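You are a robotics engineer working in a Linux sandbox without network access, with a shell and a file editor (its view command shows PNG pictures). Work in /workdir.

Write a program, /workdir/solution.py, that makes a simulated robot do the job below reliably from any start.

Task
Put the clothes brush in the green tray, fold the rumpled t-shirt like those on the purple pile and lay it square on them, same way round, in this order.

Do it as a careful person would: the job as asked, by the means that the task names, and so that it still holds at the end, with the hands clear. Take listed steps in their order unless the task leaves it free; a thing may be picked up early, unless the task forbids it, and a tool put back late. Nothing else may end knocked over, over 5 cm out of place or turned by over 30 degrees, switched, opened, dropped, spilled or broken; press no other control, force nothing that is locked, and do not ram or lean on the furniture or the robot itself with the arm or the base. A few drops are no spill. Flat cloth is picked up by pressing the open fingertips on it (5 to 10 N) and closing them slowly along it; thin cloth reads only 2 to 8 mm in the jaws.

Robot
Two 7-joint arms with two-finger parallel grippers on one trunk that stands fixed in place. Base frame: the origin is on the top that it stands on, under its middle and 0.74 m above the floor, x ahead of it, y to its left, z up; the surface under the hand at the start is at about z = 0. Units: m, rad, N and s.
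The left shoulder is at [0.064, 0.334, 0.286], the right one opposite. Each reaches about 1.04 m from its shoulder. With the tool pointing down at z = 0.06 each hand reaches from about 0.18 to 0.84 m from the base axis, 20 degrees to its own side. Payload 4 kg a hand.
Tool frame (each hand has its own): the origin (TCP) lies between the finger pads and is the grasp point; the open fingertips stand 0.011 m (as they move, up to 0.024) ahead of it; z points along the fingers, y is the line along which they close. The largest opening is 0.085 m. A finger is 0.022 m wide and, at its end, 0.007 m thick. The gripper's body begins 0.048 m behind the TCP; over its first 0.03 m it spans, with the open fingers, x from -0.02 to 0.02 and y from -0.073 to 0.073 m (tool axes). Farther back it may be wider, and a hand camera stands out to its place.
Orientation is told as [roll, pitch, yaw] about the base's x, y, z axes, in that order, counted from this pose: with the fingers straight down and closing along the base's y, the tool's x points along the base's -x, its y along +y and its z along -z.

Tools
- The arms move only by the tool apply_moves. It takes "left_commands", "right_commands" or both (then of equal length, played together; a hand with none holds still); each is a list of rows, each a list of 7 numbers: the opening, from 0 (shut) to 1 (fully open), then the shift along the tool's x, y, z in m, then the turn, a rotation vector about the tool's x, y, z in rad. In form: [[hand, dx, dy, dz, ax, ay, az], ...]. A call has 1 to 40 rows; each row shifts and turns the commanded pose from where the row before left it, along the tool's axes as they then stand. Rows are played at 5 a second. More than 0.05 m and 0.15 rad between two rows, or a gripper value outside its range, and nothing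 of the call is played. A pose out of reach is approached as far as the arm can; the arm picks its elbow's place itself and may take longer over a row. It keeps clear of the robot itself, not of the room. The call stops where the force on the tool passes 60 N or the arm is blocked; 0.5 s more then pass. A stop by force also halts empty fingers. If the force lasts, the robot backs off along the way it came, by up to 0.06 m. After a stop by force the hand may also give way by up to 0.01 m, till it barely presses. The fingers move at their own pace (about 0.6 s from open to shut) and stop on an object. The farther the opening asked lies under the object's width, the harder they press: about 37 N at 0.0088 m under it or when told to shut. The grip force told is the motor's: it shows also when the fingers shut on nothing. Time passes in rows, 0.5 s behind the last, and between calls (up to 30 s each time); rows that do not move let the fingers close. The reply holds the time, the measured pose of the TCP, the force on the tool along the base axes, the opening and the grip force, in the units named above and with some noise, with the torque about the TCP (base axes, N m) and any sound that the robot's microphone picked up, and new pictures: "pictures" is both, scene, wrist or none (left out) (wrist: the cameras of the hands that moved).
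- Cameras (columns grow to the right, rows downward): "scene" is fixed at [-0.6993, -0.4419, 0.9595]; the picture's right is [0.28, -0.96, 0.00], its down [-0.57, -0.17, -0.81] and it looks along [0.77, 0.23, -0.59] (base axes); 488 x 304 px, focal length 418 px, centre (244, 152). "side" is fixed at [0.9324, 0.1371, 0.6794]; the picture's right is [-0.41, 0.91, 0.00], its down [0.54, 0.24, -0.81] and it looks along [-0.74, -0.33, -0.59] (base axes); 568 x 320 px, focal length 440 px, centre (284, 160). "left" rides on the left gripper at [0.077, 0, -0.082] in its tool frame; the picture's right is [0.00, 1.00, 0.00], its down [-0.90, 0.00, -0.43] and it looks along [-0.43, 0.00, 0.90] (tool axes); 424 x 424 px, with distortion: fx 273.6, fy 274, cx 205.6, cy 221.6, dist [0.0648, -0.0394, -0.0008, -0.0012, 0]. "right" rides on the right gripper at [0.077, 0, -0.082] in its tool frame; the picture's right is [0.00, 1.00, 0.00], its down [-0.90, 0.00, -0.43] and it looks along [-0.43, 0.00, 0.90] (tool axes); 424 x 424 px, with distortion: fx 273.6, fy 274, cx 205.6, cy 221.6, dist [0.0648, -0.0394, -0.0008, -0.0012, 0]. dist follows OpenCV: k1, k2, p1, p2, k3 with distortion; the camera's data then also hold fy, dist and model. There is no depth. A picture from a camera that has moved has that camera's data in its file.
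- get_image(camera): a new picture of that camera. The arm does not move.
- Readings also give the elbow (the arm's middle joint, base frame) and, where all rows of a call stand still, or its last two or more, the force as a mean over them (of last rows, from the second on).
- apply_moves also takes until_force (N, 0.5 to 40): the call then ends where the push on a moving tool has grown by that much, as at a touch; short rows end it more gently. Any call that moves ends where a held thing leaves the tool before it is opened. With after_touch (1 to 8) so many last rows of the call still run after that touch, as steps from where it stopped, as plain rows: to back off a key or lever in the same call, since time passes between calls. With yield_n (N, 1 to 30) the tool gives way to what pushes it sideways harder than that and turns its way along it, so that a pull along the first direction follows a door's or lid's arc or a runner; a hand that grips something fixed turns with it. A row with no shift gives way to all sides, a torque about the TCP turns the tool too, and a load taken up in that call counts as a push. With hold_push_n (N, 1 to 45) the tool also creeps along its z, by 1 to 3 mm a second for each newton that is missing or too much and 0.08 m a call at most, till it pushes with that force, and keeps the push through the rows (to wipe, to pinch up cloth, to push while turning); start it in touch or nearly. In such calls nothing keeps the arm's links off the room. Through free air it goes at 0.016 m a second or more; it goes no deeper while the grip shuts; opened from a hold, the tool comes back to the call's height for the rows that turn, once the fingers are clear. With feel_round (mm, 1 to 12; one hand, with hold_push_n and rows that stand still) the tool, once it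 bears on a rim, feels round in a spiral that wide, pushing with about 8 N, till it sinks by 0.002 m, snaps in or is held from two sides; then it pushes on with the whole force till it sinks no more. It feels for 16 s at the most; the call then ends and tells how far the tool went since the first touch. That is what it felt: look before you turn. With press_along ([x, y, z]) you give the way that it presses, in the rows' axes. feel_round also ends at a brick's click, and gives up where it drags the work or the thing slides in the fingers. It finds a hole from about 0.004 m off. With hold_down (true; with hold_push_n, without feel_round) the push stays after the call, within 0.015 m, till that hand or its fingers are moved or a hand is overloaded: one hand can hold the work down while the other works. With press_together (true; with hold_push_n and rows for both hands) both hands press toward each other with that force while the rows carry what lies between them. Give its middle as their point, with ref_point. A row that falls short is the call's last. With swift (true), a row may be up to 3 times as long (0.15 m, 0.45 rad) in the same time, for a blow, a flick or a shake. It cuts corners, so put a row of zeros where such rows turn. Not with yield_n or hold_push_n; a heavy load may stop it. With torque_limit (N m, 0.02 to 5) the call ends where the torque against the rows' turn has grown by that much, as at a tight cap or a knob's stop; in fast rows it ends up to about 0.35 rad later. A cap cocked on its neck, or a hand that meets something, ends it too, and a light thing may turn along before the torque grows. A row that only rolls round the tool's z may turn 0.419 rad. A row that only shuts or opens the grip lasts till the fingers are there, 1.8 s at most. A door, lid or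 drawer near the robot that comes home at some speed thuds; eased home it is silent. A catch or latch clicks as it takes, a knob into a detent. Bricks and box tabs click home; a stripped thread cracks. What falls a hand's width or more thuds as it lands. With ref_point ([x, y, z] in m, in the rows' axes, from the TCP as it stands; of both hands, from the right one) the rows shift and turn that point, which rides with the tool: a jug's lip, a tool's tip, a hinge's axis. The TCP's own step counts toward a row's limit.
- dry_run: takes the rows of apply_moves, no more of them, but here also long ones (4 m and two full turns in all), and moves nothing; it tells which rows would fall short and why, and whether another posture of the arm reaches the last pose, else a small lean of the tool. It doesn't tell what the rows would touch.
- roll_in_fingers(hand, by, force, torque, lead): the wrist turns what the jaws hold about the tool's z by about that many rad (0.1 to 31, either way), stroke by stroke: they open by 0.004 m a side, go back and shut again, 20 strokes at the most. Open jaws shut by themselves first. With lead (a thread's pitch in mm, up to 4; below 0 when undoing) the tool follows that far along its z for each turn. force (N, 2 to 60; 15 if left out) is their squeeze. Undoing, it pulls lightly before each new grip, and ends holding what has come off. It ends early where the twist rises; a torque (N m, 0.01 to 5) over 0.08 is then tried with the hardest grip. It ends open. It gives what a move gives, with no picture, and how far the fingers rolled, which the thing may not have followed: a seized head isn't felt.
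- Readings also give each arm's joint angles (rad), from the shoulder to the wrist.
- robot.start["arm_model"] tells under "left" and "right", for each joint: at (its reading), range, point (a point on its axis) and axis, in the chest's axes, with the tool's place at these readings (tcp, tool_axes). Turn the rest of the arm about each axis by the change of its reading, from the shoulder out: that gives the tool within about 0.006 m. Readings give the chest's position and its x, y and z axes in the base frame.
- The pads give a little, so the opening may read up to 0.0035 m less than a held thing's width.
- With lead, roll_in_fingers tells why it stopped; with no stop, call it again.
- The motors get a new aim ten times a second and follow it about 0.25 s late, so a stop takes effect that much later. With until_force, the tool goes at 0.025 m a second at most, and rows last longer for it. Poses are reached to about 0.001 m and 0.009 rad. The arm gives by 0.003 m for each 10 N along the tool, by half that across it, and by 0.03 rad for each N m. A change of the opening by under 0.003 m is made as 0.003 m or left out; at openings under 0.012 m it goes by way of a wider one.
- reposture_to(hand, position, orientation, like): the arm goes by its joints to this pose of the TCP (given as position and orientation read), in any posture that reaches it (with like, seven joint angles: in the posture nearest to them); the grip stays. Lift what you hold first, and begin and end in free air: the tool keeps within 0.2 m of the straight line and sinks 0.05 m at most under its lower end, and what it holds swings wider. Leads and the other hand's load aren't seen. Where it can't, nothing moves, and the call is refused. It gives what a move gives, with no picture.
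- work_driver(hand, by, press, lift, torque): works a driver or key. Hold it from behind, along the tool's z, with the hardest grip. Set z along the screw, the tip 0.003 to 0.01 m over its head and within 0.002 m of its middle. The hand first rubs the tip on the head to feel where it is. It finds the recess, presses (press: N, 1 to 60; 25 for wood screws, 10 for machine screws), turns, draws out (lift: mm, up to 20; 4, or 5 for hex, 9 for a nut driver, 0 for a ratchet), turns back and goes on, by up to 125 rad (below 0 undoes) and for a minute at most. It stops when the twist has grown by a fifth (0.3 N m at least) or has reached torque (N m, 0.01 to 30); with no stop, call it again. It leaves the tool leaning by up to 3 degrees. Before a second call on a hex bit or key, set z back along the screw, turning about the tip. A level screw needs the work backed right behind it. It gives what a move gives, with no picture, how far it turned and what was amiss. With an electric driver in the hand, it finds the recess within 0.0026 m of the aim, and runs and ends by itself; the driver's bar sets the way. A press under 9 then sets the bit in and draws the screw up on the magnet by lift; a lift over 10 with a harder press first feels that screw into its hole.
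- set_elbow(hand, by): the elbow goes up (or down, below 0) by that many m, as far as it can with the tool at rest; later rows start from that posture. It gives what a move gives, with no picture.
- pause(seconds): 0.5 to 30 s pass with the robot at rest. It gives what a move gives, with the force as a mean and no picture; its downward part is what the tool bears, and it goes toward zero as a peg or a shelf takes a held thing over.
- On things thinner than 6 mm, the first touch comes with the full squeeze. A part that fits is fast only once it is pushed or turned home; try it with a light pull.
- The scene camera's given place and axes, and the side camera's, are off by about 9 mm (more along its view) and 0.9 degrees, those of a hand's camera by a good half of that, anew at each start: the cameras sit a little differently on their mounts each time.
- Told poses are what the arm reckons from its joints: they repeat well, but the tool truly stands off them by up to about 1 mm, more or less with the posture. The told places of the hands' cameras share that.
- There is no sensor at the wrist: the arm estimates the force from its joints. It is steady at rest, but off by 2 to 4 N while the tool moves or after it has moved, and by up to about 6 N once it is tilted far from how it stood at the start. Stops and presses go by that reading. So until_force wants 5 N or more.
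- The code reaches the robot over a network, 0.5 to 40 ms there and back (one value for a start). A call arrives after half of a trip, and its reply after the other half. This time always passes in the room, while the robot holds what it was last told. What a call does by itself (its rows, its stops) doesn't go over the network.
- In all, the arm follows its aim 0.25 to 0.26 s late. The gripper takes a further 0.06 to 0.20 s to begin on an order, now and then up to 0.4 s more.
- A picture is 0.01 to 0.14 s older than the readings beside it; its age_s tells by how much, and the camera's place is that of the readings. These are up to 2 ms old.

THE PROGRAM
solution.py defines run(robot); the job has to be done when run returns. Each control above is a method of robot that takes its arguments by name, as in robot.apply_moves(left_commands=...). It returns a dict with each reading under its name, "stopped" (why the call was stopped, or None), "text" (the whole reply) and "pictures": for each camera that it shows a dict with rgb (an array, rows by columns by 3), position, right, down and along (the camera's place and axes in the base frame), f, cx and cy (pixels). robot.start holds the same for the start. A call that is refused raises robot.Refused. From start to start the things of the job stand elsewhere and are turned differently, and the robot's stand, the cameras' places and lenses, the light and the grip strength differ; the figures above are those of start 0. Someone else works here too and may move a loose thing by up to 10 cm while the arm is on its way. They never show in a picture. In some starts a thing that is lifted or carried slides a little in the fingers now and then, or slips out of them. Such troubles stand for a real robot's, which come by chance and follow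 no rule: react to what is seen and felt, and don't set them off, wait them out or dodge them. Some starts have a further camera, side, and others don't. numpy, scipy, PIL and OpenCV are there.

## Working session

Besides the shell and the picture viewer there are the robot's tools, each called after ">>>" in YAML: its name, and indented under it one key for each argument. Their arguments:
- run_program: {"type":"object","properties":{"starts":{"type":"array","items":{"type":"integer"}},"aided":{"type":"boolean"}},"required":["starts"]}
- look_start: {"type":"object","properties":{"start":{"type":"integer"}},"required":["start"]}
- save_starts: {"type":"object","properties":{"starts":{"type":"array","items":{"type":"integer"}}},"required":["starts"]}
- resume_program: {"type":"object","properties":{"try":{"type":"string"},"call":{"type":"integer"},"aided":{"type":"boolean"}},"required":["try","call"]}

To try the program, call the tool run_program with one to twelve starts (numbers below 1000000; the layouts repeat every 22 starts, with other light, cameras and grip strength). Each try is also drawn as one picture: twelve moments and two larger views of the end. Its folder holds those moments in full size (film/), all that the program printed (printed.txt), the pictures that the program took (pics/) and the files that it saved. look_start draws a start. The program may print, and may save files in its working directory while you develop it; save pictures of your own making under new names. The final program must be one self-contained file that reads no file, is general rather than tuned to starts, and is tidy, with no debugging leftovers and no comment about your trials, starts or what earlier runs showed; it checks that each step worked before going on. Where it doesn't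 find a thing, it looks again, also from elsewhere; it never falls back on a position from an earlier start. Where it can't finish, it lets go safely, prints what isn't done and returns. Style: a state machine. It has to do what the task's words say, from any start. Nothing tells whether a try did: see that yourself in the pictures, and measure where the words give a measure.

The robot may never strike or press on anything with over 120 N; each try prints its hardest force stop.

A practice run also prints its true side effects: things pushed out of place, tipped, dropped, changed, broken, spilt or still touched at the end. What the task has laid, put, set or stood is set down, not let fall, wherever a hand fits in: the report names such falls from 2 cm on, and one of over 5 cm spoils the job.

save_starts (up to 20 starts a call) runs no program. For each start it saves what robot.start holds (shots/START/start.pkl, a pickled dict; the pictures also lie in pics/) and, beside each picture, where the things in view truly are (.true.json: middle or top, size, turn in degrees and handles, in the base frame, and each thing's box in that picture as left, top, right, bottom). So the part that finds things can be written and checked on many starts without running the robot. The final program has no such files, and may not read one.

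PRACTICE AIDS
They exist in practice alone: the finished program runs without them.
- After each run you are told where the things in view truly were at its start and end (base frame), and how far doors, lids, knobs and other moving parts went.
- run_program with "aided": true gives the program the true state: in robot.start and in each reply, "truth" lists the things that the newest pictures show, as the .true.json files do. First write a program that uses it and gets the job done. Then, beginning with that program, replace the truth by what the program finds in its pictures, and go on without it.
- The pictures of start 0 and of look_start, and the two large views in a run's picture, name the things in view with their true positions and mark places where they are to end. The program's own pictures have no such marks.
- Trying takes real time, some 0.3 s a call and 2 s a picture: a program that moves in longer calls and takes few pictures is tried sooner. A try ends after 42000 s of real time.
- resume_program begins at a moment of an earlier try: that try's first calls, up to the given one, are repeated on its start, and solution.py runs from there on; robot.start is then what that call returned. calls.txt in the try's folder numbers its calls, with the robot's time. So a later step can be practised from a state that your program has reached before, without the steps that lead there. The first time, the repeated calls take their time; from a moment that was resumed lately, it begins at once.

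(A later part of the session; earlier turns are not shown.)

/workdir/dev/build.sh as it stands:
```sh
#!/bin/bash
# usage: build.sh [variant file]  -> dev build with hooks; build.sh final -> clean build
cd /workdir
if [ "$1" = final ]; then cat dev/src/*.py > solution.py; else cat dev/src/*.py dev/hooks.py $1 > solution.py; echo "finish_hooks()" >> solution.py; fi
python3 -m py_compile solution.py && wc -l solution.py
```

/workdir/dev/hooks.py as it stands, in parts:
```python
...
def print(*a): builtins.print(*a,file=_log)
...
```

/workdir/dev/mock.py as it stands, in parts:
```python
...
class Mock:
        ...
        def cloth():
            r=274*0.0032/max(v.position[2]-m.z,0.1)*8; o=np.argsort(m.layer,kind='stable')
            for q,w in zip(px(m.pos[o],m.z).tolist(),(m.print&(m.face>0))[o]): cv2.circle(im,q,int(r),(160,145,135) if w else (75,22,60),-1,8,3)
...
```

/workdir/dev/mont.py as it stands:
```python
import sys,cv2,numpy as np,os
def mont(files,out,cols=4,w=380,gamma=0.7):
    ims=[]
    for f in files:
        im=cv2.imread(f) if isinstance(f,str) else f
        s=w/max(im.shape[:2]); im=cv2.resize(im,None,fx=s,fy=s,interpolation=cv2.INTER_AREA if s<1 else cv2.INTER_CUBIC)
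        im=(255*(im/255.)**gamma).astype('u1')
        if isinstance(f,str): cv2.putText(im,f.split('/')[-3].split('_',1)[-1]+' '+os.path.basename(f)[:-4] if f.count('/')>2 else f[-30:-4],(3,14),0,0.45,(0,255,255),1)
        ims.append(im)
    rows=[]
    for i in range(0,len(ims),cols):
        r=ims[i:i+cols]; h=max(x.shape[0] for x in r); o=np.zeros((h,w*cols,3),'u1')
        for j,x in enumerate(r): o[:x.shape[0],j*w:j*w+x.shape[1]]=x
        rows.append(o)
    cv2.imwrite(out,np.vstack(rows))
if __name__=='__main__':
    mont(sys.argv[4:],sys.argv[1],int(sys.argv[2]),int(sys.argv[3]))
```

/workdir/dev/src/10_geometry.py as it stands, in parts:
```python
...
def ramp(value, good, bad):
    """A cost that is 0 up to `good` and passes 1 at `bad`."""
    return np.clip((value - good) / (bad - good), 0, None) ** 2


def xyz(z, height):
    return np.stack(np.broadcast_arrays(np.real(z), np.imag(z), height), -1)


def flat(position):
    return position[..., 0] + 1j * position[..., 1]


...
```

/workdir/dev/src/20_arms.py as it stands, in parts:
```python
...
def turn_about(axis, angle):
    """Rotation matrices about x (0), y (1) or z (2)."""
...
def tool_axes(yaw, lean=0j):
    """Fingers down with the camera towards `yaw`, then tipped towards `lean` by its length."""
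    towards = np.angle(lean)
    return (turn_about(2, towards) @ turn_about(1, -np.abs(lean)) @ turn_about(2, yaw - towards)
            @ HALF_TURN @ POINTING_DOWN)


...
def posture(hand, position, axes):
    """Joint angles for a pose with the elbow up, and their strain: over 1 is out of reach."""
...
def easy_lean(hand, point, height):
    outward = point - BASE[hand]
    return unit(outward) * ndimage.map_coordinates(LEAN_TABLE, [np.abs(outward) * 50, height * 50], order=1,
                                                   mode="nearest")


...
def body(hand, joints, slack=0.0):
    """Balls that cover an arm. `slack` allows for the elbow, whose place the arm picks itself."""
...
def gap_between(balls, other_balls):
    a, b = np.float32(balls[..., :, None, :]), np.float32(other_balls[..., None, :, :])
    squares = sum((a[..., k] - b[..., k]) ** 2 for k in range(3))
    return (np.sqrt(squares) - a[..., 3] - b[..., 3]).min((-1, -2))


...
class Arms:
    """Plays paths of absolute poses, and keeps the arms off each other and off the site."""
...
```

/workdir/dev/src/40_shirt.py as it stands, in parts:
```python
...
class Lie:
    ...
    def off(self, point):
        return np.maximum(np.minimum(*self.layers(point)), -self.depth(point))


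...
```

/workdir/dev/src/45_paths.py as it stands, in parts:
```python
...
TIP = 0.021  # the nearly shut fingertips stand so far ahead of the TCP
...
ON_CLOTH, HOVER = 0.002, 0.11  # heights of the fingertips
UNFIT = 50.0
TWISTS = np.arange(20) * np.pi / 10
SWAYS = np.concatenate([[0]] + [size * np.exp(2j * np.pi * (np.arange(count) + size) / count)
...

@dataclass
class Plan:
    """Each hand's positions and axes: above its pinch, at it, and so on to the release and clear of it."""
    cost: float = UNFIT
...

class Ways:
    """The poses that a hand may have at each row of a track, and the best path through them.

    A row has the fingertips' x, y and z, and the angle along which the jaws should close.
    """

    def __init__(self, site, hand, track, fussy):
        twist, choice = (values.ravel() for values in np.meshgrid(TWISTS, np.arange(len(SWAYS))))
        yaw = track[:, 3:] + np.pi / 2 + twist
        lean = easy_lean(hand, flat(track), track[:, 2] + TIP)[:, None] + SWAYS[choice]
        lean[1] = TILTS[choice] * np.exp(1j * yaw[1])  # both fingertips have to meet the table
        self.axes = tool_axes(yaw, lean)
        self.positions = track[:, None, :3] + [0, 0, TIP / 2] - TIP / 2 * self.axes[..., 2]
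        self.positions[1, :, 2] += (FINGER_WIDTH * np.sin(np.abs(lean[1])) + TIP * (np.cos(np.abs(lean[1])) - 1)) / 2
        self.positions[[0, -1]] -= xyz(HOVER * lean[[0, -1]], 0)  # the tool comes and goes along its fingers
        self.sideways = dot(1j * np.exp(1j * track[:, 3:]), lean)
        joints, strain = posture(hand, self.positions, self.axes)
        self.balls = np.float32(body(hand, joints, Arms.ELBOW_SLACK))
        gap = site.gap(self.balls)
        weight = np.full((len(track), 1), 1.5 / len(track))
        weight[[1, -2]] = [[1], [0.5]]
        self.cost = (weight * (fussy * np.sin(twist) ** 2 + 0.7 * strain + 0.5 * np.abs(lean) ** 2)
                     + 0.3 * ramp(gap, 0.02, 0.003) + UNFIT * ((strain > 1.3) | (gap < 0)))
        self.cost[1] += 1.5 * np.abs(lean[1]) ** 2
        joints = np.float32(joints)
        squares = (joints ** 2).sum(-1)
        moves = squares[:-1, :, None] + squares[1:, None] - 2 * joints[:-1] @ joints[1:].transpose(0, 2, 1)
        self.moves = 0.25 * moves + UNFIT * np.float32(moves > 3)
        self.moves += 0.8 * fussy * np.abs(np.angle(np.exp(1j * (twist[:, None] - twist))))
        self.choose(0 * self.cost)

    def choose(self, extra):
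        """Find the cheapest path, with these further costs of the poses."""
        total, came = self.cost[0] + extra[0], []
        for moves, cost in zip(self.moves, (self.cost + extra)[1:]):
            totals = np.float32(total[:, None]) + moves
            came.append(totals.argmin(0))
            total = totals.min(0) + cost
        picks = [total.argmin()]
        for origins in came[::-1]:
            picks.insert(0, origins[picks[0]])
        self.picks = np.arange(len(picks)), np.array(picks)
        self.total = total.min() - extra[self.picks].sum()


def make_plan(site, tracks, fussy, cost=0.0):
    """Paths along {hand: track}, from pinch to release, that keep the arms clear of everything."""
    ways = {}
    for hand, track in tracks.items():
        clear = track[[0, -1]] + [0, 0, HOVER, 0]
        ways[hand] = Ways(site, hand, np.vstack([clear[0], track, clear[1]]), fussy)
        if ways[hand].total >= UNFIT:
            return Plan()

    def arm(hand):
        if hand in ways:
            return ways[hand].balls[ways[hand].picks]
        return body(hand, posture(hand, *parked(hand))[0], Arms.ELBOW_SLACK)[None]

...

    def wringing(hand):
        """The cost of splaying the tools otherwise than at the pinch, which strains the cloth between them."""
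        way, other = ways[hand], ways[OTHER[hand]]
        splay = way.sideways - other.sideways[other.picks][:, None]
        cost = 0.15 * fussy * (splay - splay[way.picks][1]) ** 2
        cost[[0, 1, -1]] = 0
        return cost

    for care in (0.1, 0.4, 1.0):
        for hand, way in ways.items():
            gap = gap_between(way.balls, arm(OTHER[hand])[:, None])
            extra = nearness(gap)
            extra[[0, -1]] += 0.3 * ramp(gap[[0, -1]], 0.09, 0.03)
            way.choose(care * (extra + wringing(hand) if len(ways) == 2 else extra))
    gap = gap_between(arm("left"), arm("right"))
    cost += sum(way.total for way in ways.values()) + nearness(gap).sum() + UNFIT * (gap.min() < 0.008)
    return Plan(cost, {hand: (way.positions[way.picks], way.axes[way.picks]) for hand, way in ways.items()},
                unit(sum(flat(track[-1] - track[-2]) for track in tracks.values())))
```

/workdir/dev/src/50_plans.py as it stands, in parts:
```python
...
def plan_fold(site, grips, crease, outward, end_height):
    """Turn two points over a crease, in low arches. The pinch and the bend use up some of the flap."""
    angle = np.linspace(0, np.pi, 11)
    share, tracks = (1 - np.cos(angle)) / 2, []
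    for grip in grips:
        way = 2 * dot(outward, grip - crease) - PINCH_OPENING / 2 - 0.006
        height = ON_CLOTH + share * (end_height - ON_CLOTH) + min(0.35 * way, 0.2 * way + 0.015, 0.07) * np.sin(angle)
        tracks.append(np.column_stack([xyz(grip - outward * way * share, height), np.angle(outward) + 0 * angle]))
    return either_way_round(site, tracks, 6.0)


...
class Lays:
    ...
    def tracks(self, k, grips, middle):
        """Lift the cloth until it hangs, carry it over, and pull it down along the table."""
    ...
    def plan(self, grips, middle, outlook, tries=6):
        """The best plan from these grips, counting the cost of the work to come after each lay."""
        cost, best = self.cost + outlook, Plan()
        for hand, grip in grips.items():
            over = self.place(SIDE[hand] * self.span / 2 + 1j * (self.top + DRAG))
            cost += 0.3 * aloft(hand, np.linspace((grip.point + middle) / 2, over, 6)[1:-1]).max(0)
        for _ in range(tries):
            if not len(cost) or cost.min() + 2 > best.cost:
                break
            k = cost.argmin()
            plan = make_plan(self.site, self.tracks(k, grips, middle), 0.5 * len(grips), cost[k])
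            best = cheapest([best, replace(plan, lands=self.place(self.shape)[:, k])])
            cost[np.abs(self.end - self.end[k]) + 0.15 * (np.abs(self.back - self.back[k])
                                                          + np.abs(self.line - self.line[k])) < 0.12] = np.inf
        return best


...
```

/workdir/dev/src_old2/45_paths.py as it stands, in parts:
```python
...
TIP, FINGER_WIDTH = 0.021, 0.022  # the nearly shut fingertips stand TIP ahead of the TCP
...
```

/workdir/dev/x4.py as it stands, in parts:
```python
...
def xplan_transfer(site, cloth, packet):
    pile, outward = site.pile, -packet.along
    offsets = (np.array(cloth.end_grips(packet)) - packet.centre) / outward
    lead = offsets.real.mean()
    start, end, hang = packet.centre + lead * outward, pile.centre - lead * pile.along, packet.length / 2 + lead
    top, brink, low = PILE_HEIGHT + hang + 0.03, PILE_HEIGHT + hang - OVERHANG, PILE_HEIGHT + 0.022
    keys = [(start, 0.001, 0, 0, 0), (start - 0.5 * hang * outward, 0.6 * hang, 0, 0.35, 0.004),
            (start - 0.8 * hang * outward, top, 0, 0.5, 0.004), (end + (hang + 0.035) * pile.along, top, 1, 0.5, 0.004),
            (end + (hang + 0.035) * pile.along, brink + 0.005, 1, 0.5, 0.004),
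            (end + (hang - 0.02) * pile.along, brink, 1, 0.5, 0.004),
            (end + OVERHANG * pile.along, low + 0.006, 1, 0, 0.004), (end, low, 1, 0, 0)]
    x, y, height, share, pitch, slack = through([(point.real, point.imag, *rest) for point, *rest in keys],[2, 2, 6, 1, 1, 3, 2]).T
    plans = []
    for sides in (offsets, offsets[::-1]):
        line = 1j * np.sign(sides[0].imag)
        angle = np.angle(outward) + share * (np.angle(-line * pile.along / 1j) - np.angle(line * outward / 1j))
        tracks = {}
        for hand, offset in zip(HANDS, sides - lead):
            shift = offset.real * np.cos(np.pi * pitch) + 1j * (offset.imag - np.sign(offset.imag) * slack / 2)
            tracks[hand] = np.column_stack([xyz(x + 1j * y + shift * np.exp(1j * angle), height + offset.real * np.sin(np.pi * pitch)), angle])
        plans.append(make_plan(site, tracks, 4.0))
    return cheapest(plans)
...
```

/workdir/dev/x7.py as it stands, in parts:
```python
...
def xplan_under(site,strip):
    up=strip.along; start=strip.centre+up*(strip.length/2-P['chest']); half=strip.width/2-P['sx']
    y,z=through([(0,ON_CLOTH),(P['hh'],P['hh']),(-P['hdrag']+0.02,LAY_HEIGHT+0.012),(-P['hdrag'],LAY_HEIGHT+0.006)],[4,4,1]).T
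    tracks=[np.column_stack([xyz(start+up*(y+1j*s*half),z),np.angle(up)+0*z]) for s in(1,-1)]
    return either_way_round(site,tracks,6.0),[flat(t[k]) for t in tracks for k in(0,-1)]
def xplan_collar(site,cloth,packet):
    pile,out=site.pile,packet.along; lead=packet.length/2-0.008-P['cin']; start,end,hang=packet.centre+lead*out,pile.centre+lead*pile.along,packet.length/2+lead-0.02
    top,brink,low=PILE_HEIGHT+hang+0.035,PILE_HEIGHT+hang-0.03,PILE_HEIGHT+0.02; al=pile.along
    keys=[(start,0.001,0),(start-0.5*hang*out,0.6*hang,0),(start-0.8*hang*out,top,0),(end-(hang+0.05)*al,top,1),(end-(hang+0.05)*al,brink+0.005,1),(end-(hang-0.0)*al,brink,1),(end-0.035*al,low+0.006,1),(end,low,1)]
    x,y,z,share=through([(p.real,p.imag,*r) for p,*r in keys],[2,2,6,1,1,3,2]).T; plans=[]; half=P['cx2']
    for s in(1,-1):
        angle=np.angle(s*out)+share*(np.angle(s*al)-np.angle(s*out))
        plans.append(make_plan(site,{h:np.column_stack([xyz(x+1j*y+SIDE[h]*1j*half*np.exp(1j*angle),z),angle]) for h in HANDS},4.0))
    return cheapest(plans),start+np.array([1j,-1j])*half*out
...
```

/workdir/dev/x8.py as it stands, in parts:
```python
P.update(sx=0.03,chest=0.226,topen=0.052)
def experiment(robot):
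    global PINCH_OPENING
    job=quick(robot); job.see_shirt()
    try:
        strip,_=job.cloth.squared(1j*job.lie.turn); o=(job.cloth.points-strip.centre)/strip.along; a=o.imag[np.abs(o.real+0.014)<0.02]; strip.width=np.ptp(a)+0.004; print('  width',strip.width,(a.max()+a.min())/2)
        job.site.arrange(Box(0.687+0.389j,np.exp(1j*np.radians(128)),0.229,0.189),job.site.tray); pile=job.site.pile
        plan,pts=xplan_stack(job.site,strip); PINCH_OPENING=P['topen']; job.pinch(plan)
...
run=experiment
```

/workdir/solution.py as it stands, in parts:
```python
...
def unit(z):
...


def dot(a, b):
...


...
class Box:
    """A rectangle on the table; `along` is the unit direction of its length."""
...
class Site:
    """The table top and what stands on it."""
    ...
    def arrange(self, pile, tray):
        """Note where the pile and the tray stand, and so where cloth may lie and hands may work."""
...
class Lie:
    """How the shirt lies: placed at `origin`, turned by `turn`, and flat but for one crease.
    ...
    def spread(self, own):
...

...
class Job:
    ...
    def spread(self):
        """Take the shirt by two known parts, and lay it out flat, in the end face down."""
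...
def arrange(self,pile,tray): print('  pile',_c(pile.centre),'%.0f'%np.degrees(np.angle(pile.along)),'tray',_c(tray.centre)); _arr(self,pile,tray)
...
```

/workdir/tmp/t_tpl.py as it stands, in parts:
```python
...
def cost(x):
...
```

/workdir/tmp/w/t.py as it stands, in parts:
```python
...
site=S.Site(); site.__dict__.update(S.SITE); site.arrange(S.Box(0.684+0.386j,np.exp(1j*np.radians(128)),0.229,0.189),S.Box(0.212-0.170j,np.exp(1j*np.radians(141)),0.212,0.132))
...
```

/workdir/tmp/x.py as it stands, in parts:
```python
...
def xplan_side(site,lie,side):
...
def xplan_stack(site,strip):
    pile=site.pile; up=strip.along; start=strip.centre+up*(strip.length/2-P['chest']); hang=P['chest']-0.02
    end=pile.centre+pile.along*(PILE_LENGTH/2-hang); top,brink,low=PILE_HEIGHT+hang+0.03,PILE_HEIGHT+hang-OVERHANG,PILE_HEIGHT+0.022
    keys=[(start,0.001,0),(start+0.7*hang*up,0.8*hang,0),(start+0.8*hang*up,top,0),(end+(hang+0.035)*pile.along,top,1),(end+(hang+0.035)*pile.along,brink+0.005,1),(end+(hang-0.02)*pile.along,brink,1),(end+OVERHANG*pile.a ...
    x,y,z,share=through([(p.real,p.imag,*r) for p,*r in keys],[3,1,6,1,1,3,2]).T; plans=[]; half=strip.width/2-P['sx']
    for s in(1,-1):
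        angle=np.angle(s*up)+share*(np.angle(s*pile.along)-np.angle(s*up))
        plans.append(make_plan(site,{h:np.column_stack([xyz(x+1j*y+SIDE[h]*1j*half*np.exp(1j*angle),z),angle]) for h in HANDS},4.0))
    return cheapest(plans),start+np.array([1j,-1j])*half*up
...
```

View /workdir/tmp/a.png

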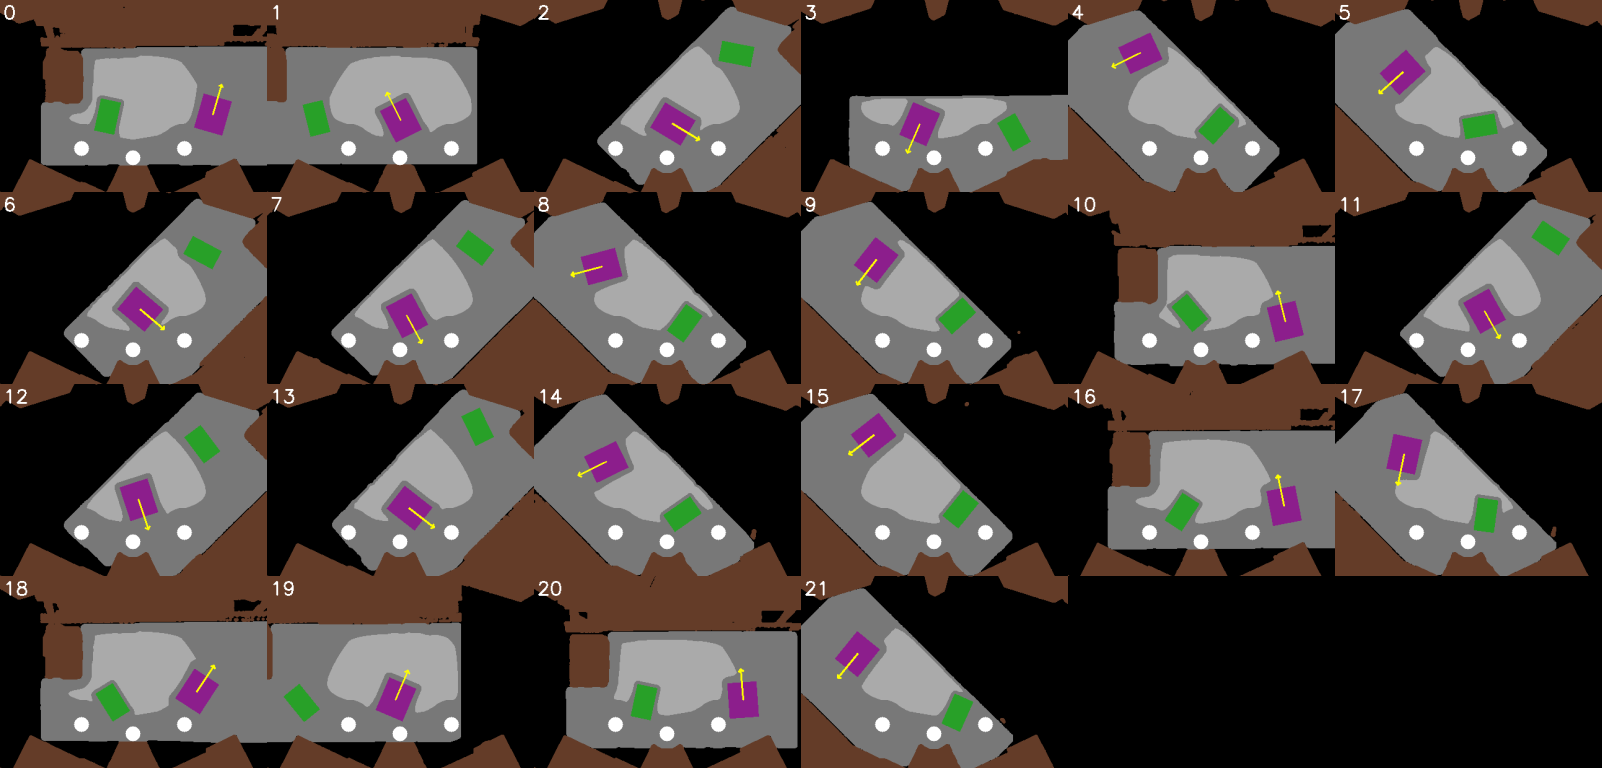

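```bash
cd /workdir; cp -r dev/src dev/src_old3; python3 - <<'E'
import re
p='dev/src/45_paths.py'; s=open(p).read()
a=s.index('class Ways:'); b=s.index('    def choose(self, extra):')
s=s[:a]+'''class Ways:
    """The poses that a hand may have at each row of a track, and the best path through them.

    A row has the fingertips' x, y and z, and the angle along which the jaws should close. The tool may
    twist about the vertical, splay about the line of closing, and pitch about the pinched ridge.
    In `neat` work it only pitches, as the other two turns would wring the cloth.
    """

    def __init__(self, site, hand, track, neat):
        twist, tilt = (values.ravel() for values in np.meshgrid(*(NEAT_POSES if neat else LOOSE_POSES)))
        yaw = track[:, 3:] + np.pi / 2 + twist
        tilt = tilt + (not neat) * easy_lean(hand, flat(track), track[:, 2] + TIP)[:, None] / np.exp(1j * yaw)
        skewed = np.abs(tilt[1].imag) > 0.15
        tilt[1] = tilt[1].real  # both fingertips have to meet the table
        splay = tilt.real
        self.axes = turn_about(2, yaw) @ turn_about(0, tilt.imag) @ tool_axes(0.0, splay + 0j)
        self.positions = track[:, None, :3] - TIP / 2 * self.axes[..., 2]
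        self.positions[..., 2] += (TIP * np.cos(splay) + FINGER_WIDTH * np.abs(np.sin(splay))) / 2
        self.positions[[0, -1]] -= xyz(HOVER * flat(self.axes[[0, -1], ..., 2]), 0)  # it comes and goes lengthwise
        joints, strain = posture(hand, self.positions, self.axes)
        self.balls = np.float32(body(hand, joints, Arms.ELBOW_SLACK))
        gap = site.gap(self.balls)
        weight = np.full((len(track), 1), 1.5 / len(track))
        weight[[1, -2]] = [[1], [0.5]]
        self.cost = (weight * (np.sin(twist) ** 2 + 0.7 * strain + 0.5 * np.abs(tilt) ** 2)
                     + 0.3 * ramp(gap, 0.02, 0.003) + UNFIT * ((strain > 1.3) | (gap < 0)))
        self.cost[1] += 1.5 * splay[1] ** 2 + UNFIT * (np.abs(splay[1]) > 0.95) + neat * UNFIT * skewed
        joints = np.float32(joints)
        squares = (joints ** 2).sum(-1)
        moves = squares[:-1, :, None] + squares[1:, None] - 2 * joints[:-1] @ joints[1:].transpose(0, 2, 1)
        wringing = (np.abs(np.angle(np.exp(1j * (twist[:, None] - twist))))
                    + (1 if neat else 0.2) * np.abs(splay[:-1, :, None] - splay[1:, None]))
        wringing[[0, -1]] *= 0.1
        self.moves = np.float32(0.25 * moves + UNFIT * (moves > 3) + (8 if neat else 0.8) * wringing)
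        self.choose(0 * self.cost)

'''+s[b:]
a=s.index('    def wringing(hand):'); b=s.index('    for care in')
s=s[:a]+s[b:]
s=s.replace("way.choose(care * (extra + wringing(hand) if len(ways) == 2 else extra))","way.choose(care * extra)")
s=s.replace("def make_plan(site, tracks, fussy, cost=0.0):","def make_plan(site, tracks, neat, cost=0.0):").replace("clear[1]]), fussy)","clear[1]]), neat)")
a=s.index('TWISTS ='); b=s.index('\n\n@dataclass')
s=s[:a]+'''# The twists, and the tilts (splay + i pitch), from which the poses of a path are chosen.
NEAT_POSES = np.array([0, np.pi]), np.add.outer(np.arange(-8, 9) * 0.13, 1j * np.arange(-4, 5) * 0.2).ravel()
LOOSE_POSES = np.arange(20) * np.pi / 10, np.concatenate(
    [[0]] + [size * np.exp(2j * np.pi * np.arange(count) / count) for size, count in ((0.2, 6), (0.42, 8), (0.66, 8))])
'''+s[b:]
open(p,'w').write(s)
p='dev/src/50_plans.py'; s=open(p).read()
s=s.replace("self.tracks(k, grips, middle), 0.5 * len(grips), cost[k])","self.tracks(k, grips, middle), False, cost[k])").replace("tracks, 6.0)","tracks, True)").replace("tracks, 4.0)","tracks, True)")
open(p,'w').write(s)
E
sed -i 's/tracks,6.0)/tracks,True)/; s/for h in HANDS},4.0)/for h in HANDS},True)/; s/tracks, 4.0)/tracks, True)/' dev/x3.py dev/x4.py dev/x7.py
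cat tmp/w/t.py; python3 -c "
exec(open('/workdir/tmp/off.py').read())
a=turn_about(2,0.3)@turn_about(0,0.4)@tool_axes(0.0,0.5+0j); b=tool_axes(0.3,(0.5+0.4j)*np.exp(.3j)); print(a,b)"
```

```text
import sys; sys.path.insert(0,'/workdir')
import solution as S, numpy as np
site=S.Site(); site.__dict__.update(S.SITE); site.arrange(S.Box(0.684+0.386j,np.exp(1j*np.radians(128)),0.229,0.189),S.Box(0.212-0.170j,np.exp(1j*np.radians(141)),0.212,0.132))
lie=S.Lie(0.3242-0.0047j,0.9232-0.3844j)
for s in (1,-1): print(S.xplan_side(site,lie,s)[0].cost)
p=S.xplan_stack(site,S.Box(lie.spread(0.21j),1j*lie.turn,0.42,0.18))[0]; print(p.cost,len(p.paths['left'][0]))
p=S.xplan_under(site,S.Box(lie.spread(0.21j),1j*lie.turn,0.42,0.16))[0]; print(p.cost,len(p.paths['left'][0]))
b=S.Box(lie.spread(0.3j),1j*lie.turn,0.225,0.18); p=S.xplan_collar(site,S.Cloth(b.mask()),b)[0]; print(p.cost,len(p.paths['left'][0]))
[[ 0.894  0.272  0.357]
 [ 0.081 -0.88   0.468]
 [ 0.442 -0.389 -0.808]] [[ 0.869  0.365  0.335]
 [ 0.168 -0.853  0.494]
 [ 0.467 -0.373 -0.802]]
```

```bash
cd /workdir; cat dev/x3.py dev/x4.py dev/x7.py dev/x8.py > tmp/x.py; dev/build.sh tmp/x.py; cat > tmp/w/t.py <<'E'
import sys,time; sys.path.insert(0,'/workdir')
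import solution as S, numpy as np
np.set_printoptions(precision=2,suppress=True,linewidth=200)
site=S.Site(); site.__dict__.update(S.SITE); site.arrange(S.Box(0.687+0.389j,np.exp(1j*np.radians(128)),0.229,0.189),S.Box(0.212-0.170j,np.exp(1j*np.radians(141)),0.212,0.132))
lie=S.Lie(0.3242-0.0047j,0.9232-0.3844j)
for s in (1,-1): print(S.xplan_side(site,lie,s)[0].cost)
t=time.time(); p=S.xplan_stack(site,S.Box(lie.spread(0.21j),1j*lie.turn,0.42,0.165))[0]; print(p.cost,len(p.paths['left'][0]),time.time()-t)
for h,(P,A) in p.paths.items():
    line=S.unit(S.flat(p.paths['left'][0]-p.paths['right'][0]))
    print(h,'splay',np.arcsin(S.dot(line,S.flat(A[:,:,2]))),'\n pitch',np.arcsin(A[:,2,1]),'\n strain',S.posture(h,P,A)[1])
E
cd tmp/w; python3 t.py
```

```text
2113 solution.py
0.21945127844810486
0.4139520483277061
7.1535620575324135 20 0.35411572456359863
left splay [0.26 0.13 0.13 0.13 0.13 0.13 0.13 0.13 0.13 0.13 0.13 0.12 0.12 0.13 0.13 0.13 0.13 0.13 0.13 0.14] 
 pitch [0.  0.  0.  0.  0.  0.  0.  0.  0.  0.  0.  0.2 0.2 0.2 0.2 0.2 0.2 0.2 0.2 0.2] 
 strain [0.06 0.31 0.   0.   0.   0.   0.   0.   0.   0.   0.   0.   0.   0.   0.   0.   0.   0.   0.   0.  ]
right splay [0.42 0.39 0.39 0.4  0.42 0.44 0.44 0.55 0.55 0.67 0.8  0.92 0.92 0.91 0.91 0.91 0.91 0.91 0.91 0.92] 
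 pitch [ 0.2 -0.   0.2  0.4  0.6  0.8  0.8  0.6  0.6  0.6  0.6  0.4  0.2 -0.  -0.2 -0.4 -0.4 -0.4 -0.4 -0.4] 
 strain [0.   0.   0.   0.   0.   0.   0.   0.   0.   0.   0.08 0.49 0.33 0.25 0.13 0.05 0.06 0.09 0.12 0.13]
```

```bash
cd /workdir/tmp/w; cat > t2.py <<'E'
exec(open('t.py').read().split('for s in')[0])
strip=S.Box(lie.spread(0.21j),1j*lie.turn,0.42,0.165); pt=lie.spread(0.196j+0.052)
for flip in (0,np.pi):
  for sp in np.arange(-8,9)*.13:
    yaw=np.angle(strip.along)+np.pi/2+flip; A=S.tool_axes(yaw,sp*np.exp(1j*yaw)); P=S.xyz(pt,0.002+(S.TIP*np.cos(sp)+.022*abs(np.sin(sp)))/2)-S.TIP/2*A[:,2]
    j,st=S.posture('right',P,A); print('%.1f %.2f'%(flip,sp),j,'%.2f'%st,'gap %.3f'%site.gap(S.body('right',j,0.04)))
E
python3 t2.py
```

```text
0.0 -1.04 [ 1.35  1.26  0.    1.17 -1.09  1.28 -0.74] 0.01 gap -0.026
0.0 -0.91 [ 1.31  1.18  0.    1.21 -1.01  1.18 -0.81] 0.00 gap -0.008
0.0 -0.78 [ 1.27  1.12  0.    1.24 -0.91  1.09 -0.91] 0.00 gap 0.009
0.0 -0.65 [ 1.21  1.07  0.    1.25 -0.79  1.01 -1.03] 0.00 gap 0.026
0.0 -0.52 [ 1.16  1.03  0.    1.26 -0.66  0.95 -1.18] 0.00 gap 0.041
0.0 -0.39 [ 1.09  1.01  0.    1.24 -0.5   0.92 -1.34] 0.00 gap 0.051
0.0 -0.26 [ 1.03  1.    0.    1.22 -0.33  0.91 -1.52] 0.00 gap 0.053
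0.0 -0.13 [ 0.96  1.    0.    1.18 -0.16  0.94 -1.69] 0.00 gap 0.054
0.0 0.00 [ 0.9   1.02  0.    1.13  0.    0.99 -1.85] 0.00 gap 0.053
0.0 0.13 [ 0.83  1.05  0.    1.06  0.14  1.07 -1.98] 0.00 gap 0.054
0.0 0.26 [ 0.78  1.1   0.    0.98  0.26  1.18 -2.08] 0.00 gap 0.053
0.0 0.39 [ 0.72  1.16  0.    0.88  0.36  1.3  -2.16] 0.01 gap 0.051
0.0 0.52 [ 0.67  1.23  0.    0.77  0.46  1.43 -2.21] 0.02 gap 0.048
0.0 0.65 [ 0.63  1.33  0.    0.62  0.54  1.57 -2.23] 0.03 gap 0.043
0.0 0.78 [ 0.59  1.44  0.    0.43  0.64  1.73 -2.21] 0.42 gap 0.037
0.0 0.91 [ 0.56  1.67  0.    0.    0.78  1.98 -2.06] 2.52 gap 0.031
0.0 1.04 [ 0.53  1.71  0.    0.    0.88  2.03 -2.06] 4.98 gap 0.025
3.1 -1.04 [0.53 1.71 0.   0.   0.88 2.03 1.08] 4.98 gap -0.023
3.1 -0.91 [0.56 1.67 0.   0.   0.78 1.98 1.08] 2.52 gap -0.008
3.1 -0.78 [0.59 1.44 0.   0.43 0.64 1.73 0.94] 0.40 gap 0.009
3.1 -0.65 [0.63 1.33 0.   0.62 0.54 1.57 0.92] 0.00 gap 0.026
3.1 -0.52 [0.67 1.23 0.   0.77 0.46 1.43 0.93] 0.00 gap 0.041
3.1 -0.39 [0.72 1.16 0.   0.88 0.36 1.3  0.98] 0.00 gap 0.051
3.1 -0.26 [0.78 1.1  0.   0.98 0.26 1.18 1.06] 0.00 gap 0.053
3.1 -0.13 [0.83 1.05 0.   1.06 0.14 1.07 1.16] 0.00 gap 0.054
3.1 0.00 [0.9  1.02 0.   1.13 0.   0.99 1.29] 0.00 gap 0.053
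3.1 0.13 [ 0.96  1.    0.    1.18 -0.16  0.94  1.45] 0.00 gap 0.054
3.1 0.26 [ 1.03  1.    0.    1.22 -0.33  0.91  1.62] 0.00 gap 0.053
3.1 0.39 [ 1.09  1.01  0.    1.24 -0.5   0.92  1.8 ] 0.00 gap 0.051
3.1 0.52 [ 1.16  1.03  0.    1.26 -0.66  0.95  1.97] 0.00 gap 0.048
3.1 0.65 [ 1.21  1.07  0.    1.25 -0.79  1.01  2.11] 0.00 gap 0.043
3.1 0.78 [ 1.27  1.12  0.    1.24 -0.91  1.09  2.23] 0.04 gap 0.037
3.1 0.91 [ 1.31  1.18  0.    1.21 -1.01  1.18  2.33] 0.11 gap 0.030
3.1 1.04 [ 1.35  1.26  0.    1.17 -1.09  1.28  2.4 ] 0.19 gap 0.022
```

```bash
cd /workdir; sed -i 's/(8 if neat else 0.8) \* wringing/(20 if neat else 0.8) * wringing/' dev/src/45_paths.py; dev/build.sh tmp/x.py; cd tmp/w; python3 t.py
```

```text
2113 solution.py
0.21945127844810486
0.4139520483277061
14.054811168231115 20 0.3518378734588623
left splay [0.12 0.13 0.11 0.06 0.04 0.04 0.07 0.07 0.1  0.1  0.1  0.11 0.12 0.13 0.13 0.13 0.13 0.13 0.13 0.14] 
 pitch [0.  0.  0.4 0.8 0.8 0.8 0.6 0.6 0.4 0.4 0.4 0.4 0.2 0.2 0.2 0.2 0.2 0.2 0.2 0.2] 
 strain [0.   0.31 0.   0.   0.   0.   0.   0.   0.   0.   0.   0.   0.   0.   0.   0.   0.   0.   0.   0.  ]
right splay [0.49 0.39 0.4  0.43 0.46 0.46 0.45 0.45 0.57 0.69 0.82 0.93 0.92 0.91 0.91 0.91 0.91 0.91 0.91 0.92] 
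 pitch [ 0.4 -0.   0.2  0.4  0.6  0.6  0.6  0.6  0.6  0.6  0.6  0.4  0.2 -0.  -0.2 -0.4 -0.4 -0.4 -0.4 -0.4] 
 strain [0.   0.   0.   0.   0.   0.   0.   0.   0.   0.   0.08 0.49 0.33 0.25 0.13 0.05 0.06 0.09 0.12 0.13]
```

```bash
cd /workdir; sed -i "s/(start+0.7\*hang\*up,0.8\*hang,0),(start+0.8\*hang\*up,top,0)/(start+P.get('l1',0.7)*hang*up,0.8*hang,P.get('s1',0)),(start+P.get('l2',0.8)*hang*up,top,P.get('s2',0))/" dev/x3.py; cat dev/x3.py dev/x4.py dev/x7.py dev/x8.py > tmp/x.py; dev/build.sh tmp/x.py; cd tmp/w; cat > t3.py <<'E'
exec(open('t.py').read().split('for s in')[0])
for l1,l2,s1,s2 in ((.7,.8,0,0),(.5,.5,.3,.5),(.4,.4,.4,.7),(.3,.3,.5,.8),(0,0,.4,.7),(0,0,0,0)):
  S.P.update(l1=l1,l2=l2,s1=s1,s2=s2)
  p=S.xplan_stack(site,S.Box(lie.spread(0.21j),1j*lie.turn,0.42,0.165))[0]; print(l1,l2,s1,s2,p.cost)
  for h,(P,A) in p.paths.items():
    line=S.unit(S.flat(p.paths['left'][0]-p.paths['right'][0]))
    print(h,'splay',np.arcsin(S.dot(line,S.flat(A[:,:,2]))))
E
python3 t3.py
```

```text
2113 solution.py
0.7 0.8 0 0 14.054811168231115
left splay [0.12 0.13 0.11 0.06 0.04 0.04 0.07 0.07 0.1  0.1  0.1  0.11 0.12 0.13 0.13 0.13 0.13 0.13 0.13 0.14]
right splay [0.49 0.39 0.4  0.43 0.46 0.46 0.45 0.45 0.57 0.69 0.82 0.93 0.92 0.91 0.91 0.91 0.91 0.91 0.91 0.92]
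0.5 0.5 0.3 0.5 50.0Traceback (most recent call last):
  File "/workdir/tmp/w/t3.py", line 5, in <module>
    for h,(P,A) in p.paths.items():
                   ^^^^^^^^^^^^^
AttributeError: 'NoneType' object has no attribute 'items'
```

```bash
cd /workdir/tmp/w; cat > t3.py <<'E'
exec(open('t.py').read().split('for s in')[0])
mp=S.make_plan
def make_plan(site,tracks,neat,cost=0):
    p=mp(site,tracks,neat,cost)
    if p.paths:
        line=S.unit(S.flat(p.paths['left'][0]-p.paths['right'][0])); print('cost',p.cost)
        for h,(P,A) in p.paths.items(): print(h,'splay',np.arcsin(S.dot(line,S.flat(A[:,:,2]))))
        print('gap',100*S.gap_between(*[S.body(h,S.posture(h,*p.paths[h])[0],0.04) for h in S.HANDS]))
    return p
S.make_plan=make_plan
for l1,l2,s1,s2 in ((.7,.8,0,0),(.5,.5,.3,.5),(.3,.3,.5,.8),(0,0,0,0)):
  S.P.update(l1=l1,l2=l2,s1=s1,s2=s2); print('-----',l1,l2,s1,s2)
  p=S.xplan_stack(site,S.Box(lie.spread(0.21j),1j*lie.turn,0.42,0.165))[0]
E
python3 t3.py
```

```text
----- 0.7 0.8 0 0
cost 14.054811168231115
left splay [0.12 0.13 0.11 0.06 0.04 0.04 0.07 0.07 0.1  0.1  0.1  0.11 0.12 0.13 0.13 0.13 0.13 0.13 0.13 0.14]
right splay [0.49 0.39 0.4  0.43 0.46 0.46 0.45 0.45 0.57 0.69 0.82 0.93 0.92 0.91 0.91 0.91 0.91 0.91 0.91 0.92]
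gap [ 6.66  1.43  2.3   3.73  4.96  2.79  5.3   5.3   5.23  5.92  6.44  6.73  7.13  7.32  7.54  7.3   7.3   7.3   7.3  11.76]
----- 0.5 0.5 0.3 0.5
cost 62.44606227919911
left splay [0.13 0.13 0.12 0.12 0.12 0.1  0.1  0.1  0.1  0.1  0.1  0.1  0.1  0.11 0.11 0.12 0.12 0.12 0.12 0.03]
right splay [0.72 0.65 0.67 0.67 0.67 0.67 0.67 0.67 0.67 0.67 0.69 0.82 0.82 0.8  0.79 0.78 0.78 0.78 0.78 0.75]
gap [ 3.94  0.06  3.68  3.68  3.68  5.4   5.4   5.4   5.4   5.4   5.92  6.44  6.44  6.33  4.99  3.72  3.72  3.72  3.72 11.16]
----- 0.3 0.3 0.5 0.8
cost 62.43287820861195
left splay [0.13 0.13 0.13 0.13 0.13 0.12 0.12 0.12 0.12 0.11 0.11 0.1  0.1  0.11 0.11 0.12 0.12 0.12 0.12 0.03]
right splay [0.72 0.65 0.78 0.78 0.78 0.78 0.78 0.78 0.78 0.79 0.8  0.82 0.82 0.8  0.79 0.78 0.78 0.78 0.78 0.75]
gap [ 3.94  0.06  1.74  2.82  2.66  3.72  3.72  3.72  3.72  4.99  6.33  6.44  6.44  6.33  4.99  3.72  3.72  3.72  3.72 11.16]
----- 0 0 0 0
cost 62.62900943801259
left splay [0.13 0.13 0.12 0.1  0.1  0.08 0.1  0.1  0.1  0.1  0.1  0.1  0.1  0.11 0.11 0.12 0.12 0.12 0.12 0.03]
right splay [0.72 0.65 0.67 0.67 0.67 0.68 0.67 0.67 0.67 0.67 0.67 0.82 0.82 0.8  0.79 0.78 0.78 0.78 0.78 0.75]
gap [ 3.94  0.06  3.68  4.32  3.29  3.54  3.51  4.8   5.4   5.4   5.4   6.44  6.44  6.33  4.99  3.72  3.72  3.72  3.72 11.16]
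```

```bash
cd /workdir/tmp/w; cat > t4.py <<'E'
exec(open('t.py').read().split('for s in')[0])
mp=S.make_plan
def make_plan(site,tracks,neat,cost=0):
    p=mp(site,tracks,neat,cost)
    if p.paths:
        a,b=[S.body(h,S.posture(h,*p.paths[h])[0],0.04)[1] for h in S.HANDS]
        g=np.linalg.norm(a[:,None,:3]-b[:,:3],axis=-1)-a[:,None,3]-b[:,3]
        for k in np.argsort(g.ravel())[:5]: i,j=np.unravel_index(k,g.shape); print(i,j,a[i],b[j],'%.3f'%g[i,j])
        print([p.paths[h][1][1] for h in S.HANDS])
    return p
S.make_plan=make_plan
S.P.update(l1=.5,l2=.5,s1=.3,s2=.5)
p=S.xplan_stack(site,S.Box(lie.spread(0.21j),1j*lie.turn,0.42,0.165))[0]
E
python3 t4.py
```

```text
4 11 [0.11 0.31 0.35 0.06] [0.16 0.21 0.32 0.06] 0.001
5 11 [0.15 0.29 0.42 0.07] [0.16 0.21 0.32 0.06] 0.001
4 12 [0.11 0.31 0.35 0.06] [0.17 0.27 0.27 0.05] 0.002
15 18 [0.42 0.16 0.13 0.05] [0.35 0.19 0.15 0.03] 0.009
5 10 [0.15 0.29 0.42 0.07] [0.15 0.15 0.37 0.06] 0.014
[array([[ 0.92, -0.38,  0.12],
       [-0.38, -0.92, -0.05],
       [ 0.13,  0.  , -0.99]]), array([[ 0.73, -0.38,  0.56],
       [-0.31, -0.92, -0.23],
       [ 0.61,  0.  , -0.8 ]])]
```

```bash
cd /workdir; cat > dev/x9.py <<'E'
P.update(l1=.5,l2=.5,s1=.3,s2=.5); UNFIT=70.0; Arms.ELBOW_SLACK=0.025
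_ch=cheapest
def cheapest(plans): return min([p for p in plans if p.paths] or [Plan()],key=lambda p:p.cost)
E
cat dev/x3.py dev/x4.py dev/x7.py dev/x8.py dev/x9.py > tmp/x.py; dev/build.sh tmp/x.py; cd tmp/w; python3 t.py
```

```text
2116 solution.py
0.21945127844810486
0.4139520483277061
79.7122463707671 20 0.3541848659515381
left splay [0.13 0.13 0.12 0.12 0.12 0.1  0.1  0.1  0.1  0.1  0.1  0.1  0.1  0.11 0.11 0.12 0.12 0.12 0.12 0.03] 
 pitch [0.  0.  0.2 0.2 0.2 0.4 0.4 0.4 0.4 0.4 0.4 0.4 0.4 0.4 0.4 0.4 0.4 0.4 0.4 0.4] 
 strain [0.   0.31 0.   0.   0.   0.   0.   0.   0.   0.   0.   0.   0.   0.   0.   0.   0.   0.   0.   0.  ]
right splay [0.72 0.65 0.67 0.67 0.67 0.67 0.67 0.67 0.67 0.67 0.69 0.82 0.82 0.8  0.79 0.78 0.78 0.78 0.78 0.75] 
 pitch [-0.4  0.  -0.4 -0.4 -0.4 -0.4 -0.4 -0.4 -0.4 -0.4 -0.6 -0.6 -0.6 -0.4 -0.2  0.   0.   0.   0.   0. ] 
 strain [0.95 0.02 0.92 0.39 0.05 0.   0.   0.   0.   0.   0.02 0.58 0.02 0.02 0.   0.   0.01 0.05 0.09 0.09]
```

```bash
cd /workdir; cat > dev/x9.py <<'E'
P.update(l1=.5,l2=.5,s1=.3,s2=.5)
def cheapest(plans): return replace(min([p for p in plans if p.paths] or [Plan()],key=lambda p:p.cost),cost=5)
E
cat dev/x3.py dev/x4.py dev/x7.py dev/x8.py dev/x9.py > tmp/x.py; dev/build.sh tmp/x.py
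```

```text
2115 solution.py
```

>>> resume_program:
  try: "025_start81"
  call: 135
  aided: true

```text
start 81: the program ran to its end; ended at 313 s after 39 calls; force stops 0; side effects: none; picture: runs/028_start81/film.png
truly, at the start (base frame, m): clothes brush middle [0.678, 0.387, 0.079], turned 50.0 degrees; green tray top [0.209, -0.172, 0.004], turned 51.0 degrees; small t-shirt middle [0.348, 0.197, 0.026], its own corners (two of the hem, then the upper outer ends) [[0.342, 0.215, 0.001], [0.316, 0.154, 0.001], [0.299, 0.115, 0.005], [0.368, 0.294, 0.001]], the middle of its top edge [0.255, 0.129, 0.001], 24% lying open; folded school t-shirt middle [0.687, 0.389, 0.052], turned 38.0 degrees; folded school t-shirt middle [0.694, 0.399, 0.031], turned 39.0 degrees; green tray middle [0.209, -0.172, 0.013], turned 51.0 degrees; folded school t-shirt middle [0.688, 0.401, 0.01], turned 36.0 degrees
truly, at the end (base frame, m): clothes brush middle [0.212, -0.171, 0.021], turned 51.0 degrees; green tray top [0.209, -0.172, 0.004], turned 51.0 degrees; small t-shirt middle [0.698, 0.383, 0.075], its own corners (two of the hem, then the upper outer ends) [[0.68, 0.471, 0.067], [0.622, 0.435, 0.075], [0.673, 0.449, 0.079], [0.646, 0.445, 0.068]], the middle of its top edge [0.633, 0.47, 0.064], 27% lying open; folded school t-shirt middle [0.688, 0.389, 0.052], turned 38.0 degrees; folded school t-shirt middle [0.694, 0.399, 0.031], turned 39.0 degrees; folded school t-shirt middle [0.688, 0.401, 0.01], turned 36.0 degrees
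```

```bash
cd /workdir; grep -v repost runs/028_start81/log.txt | tail -22 | cut -c1-200; cd runs/028_start81; python3 ../../dev/mont.py ../../tmp/a.png 4 400 f_side_*.png p_*after.png f_*after.png f_scene_0[13].png
```

```text
  plan left (0.438,0.153) -> (0.779,0.350) lean 0.13 max 0.42 end 0.42 cost 5.00
  plan right (0.346,0.192) -> (0.698,0.282) lean 0.65 max 0.94 end 0.78 cost 5.00
picture 1  5.0
   t278.0 +1.1 r1 n1 l [0.424 0.159 0.134] F[3 1 1] w51.9 dq[0.0 -0.0 0.0] r [0.264 0.186 0.133] F[0 0 1] w52.3 dq[0.0 -0.0 0.0]  
   t279.6 +1.6 r2 n5 l [0.438 0.154 0.053] F[2 -1 3] w51.9 dq[0.0 -0.0 0.0] r [0.340 0.195 0.054] F[-1 0 1] w52.3 dq[-0.0 0.1 -0.1]  
   t280.7 +1.1 r13 n3 l [0.438 0.153 0.025] F[1 2 5] w52.3 dq[0.0 -0.0 0.0] r [0.341 0.195 0.026] F[-1 0 6] w52.6 dq[-0.0 0.1 -0.1]  
   t288.4 +7.7 r181 n5 l [0.439 0.153 0.029] F[-0 0 7] w6.2 dq[0.0 -0.0 0.0] r [0.341 0.196 0.029] F[-1 -1 6] w5.1 dq[-0.0 0.1 -0.1]  
   t291.8 +3.4 r75 n13 l [0.481 0.278 0.321] F[2 1 2] w5.9 dq[0.2 -0.2 0.0] r [0.377 0.257 0.320] F[-2 1 -1] w5.1 dq[-0.1 0.2 -0.1]  
  corners 6 (-37 29 117) (28 2 111) (-20 -18 144) (12 22 126) (-3 -27 102) top 0.322
   t294.7 +2.9 r53 n11 l [0.632 0.540 0.319] F[2 -1 1] w5.9 dq[0.0 -0.0 0.0] r [0.552 0.468 0.319] F[-2 0 -2] w4.7 dq[-0.1 0.7 -0.8]  
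  corners 12 (-38 26 116) (16 -10 113) (-24 -24 146) (6 15 123) (-6 -58 108) top 0.322
   t296.4 +1.7 r34 n5 l [0.665 0.496 0.244] F[4 2 0] w5.9 dq[0.0 -0.0 0.0] r [0.585 0.425 0.245] F[-3 2 0] w4.7 dq[-0.1 0.6 -0.7]  
  corners 14 (-47 -25 48) (14 -43 43) (-27 -40 74) (-5 -27 50) (-9 -52 34) top 0.247
   t298.0 +1.6 r38 n5 l [0.723 0.422 0.156] F[3 1 3] w5.9 dq[0.0 -0.0 0.0] r [0.641 0.354 0.157] F[-3 1 1] w4.7 dq[-0.1 0.4 -0.5]  
  corners 16 (-55 -127 45) (9 -142 42) (-39 -128 63) (-15 -127 44) (-17 -145 26) top 0.159
   t300.1 +2.1 r52 n4 l [0.779 0.351 0.106] F[3 1 3] w5.9 dq[-0.0 0.0 -0.0] r [0.697 0.282 0.106] F[-2 1 1] w4.7 dq[-0.1 0.3 -0.6]  
  corners 19 (-55 -156 67) (12 -166 75) (-36 -144 79) (-13 -158 68) (-19 -186 64) top 0.107
   t301.4 +1.3 r17 n1 l [0.779 0.351 0.106] F[3 1 2] w24.2 dq[-0.0 0.0 -0.0] r [0.697 0.282 0.106] F[-2 1 1] w23.8 dq[-0.1 0.3 -0.6]  
   t303.4 +2.0 r14 n4 l [0.743 0.374 0.215] F[4 -0 2] w24.2 dq[-0.0 0.0 -0.0] r [0.637 0.234 0.216] F[-2 1 1] w23.8 dq[-0.2 0.4 -0.6]  
== check_stack t 303.4
   t312.9 +1.3 r1 n1 l [0.545 0.379 0.399] F[3 3 2] w84.6 dq[-0.0 0.0 -0.0]  
  corners end (45 69 67) (-23 76 75) (26 56 79) (2 69 68) (7 97 64) top 0.100[ WARN:0@0.077] global loadsave.cpp:275 findDecoder imread_('f_*after.png'): can't open/read file: check file path/integrity
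Traceback (most recent call last):
  File "/workdir/runs/028_start81/../../dev/mont.py", line 17, in <module>
    mont(sys.argv[4:],sys.argv[1],int(sys.argv[2]),int(sys.argv[3]))
    ~~~~^^^^^^^^^^^^^^^^^^^^^^^^^^^^^^^^^^^^^^^^^^^^^^^^^^^^^^^^^^^^
  File "/workdir/runs/028_start81/../../dev/mont.py", line 6, in mont
    s=w/max(im.shape[:2]); im=cv2.resize(im,None,fx=s,fy=s,interpolation=cv2.INTER_AREA if s<1 else cv2.INTER_CUBIC)
            ^^^^^^^^
AttributeError: 'NoneType' object has no attribute 'shape'
```

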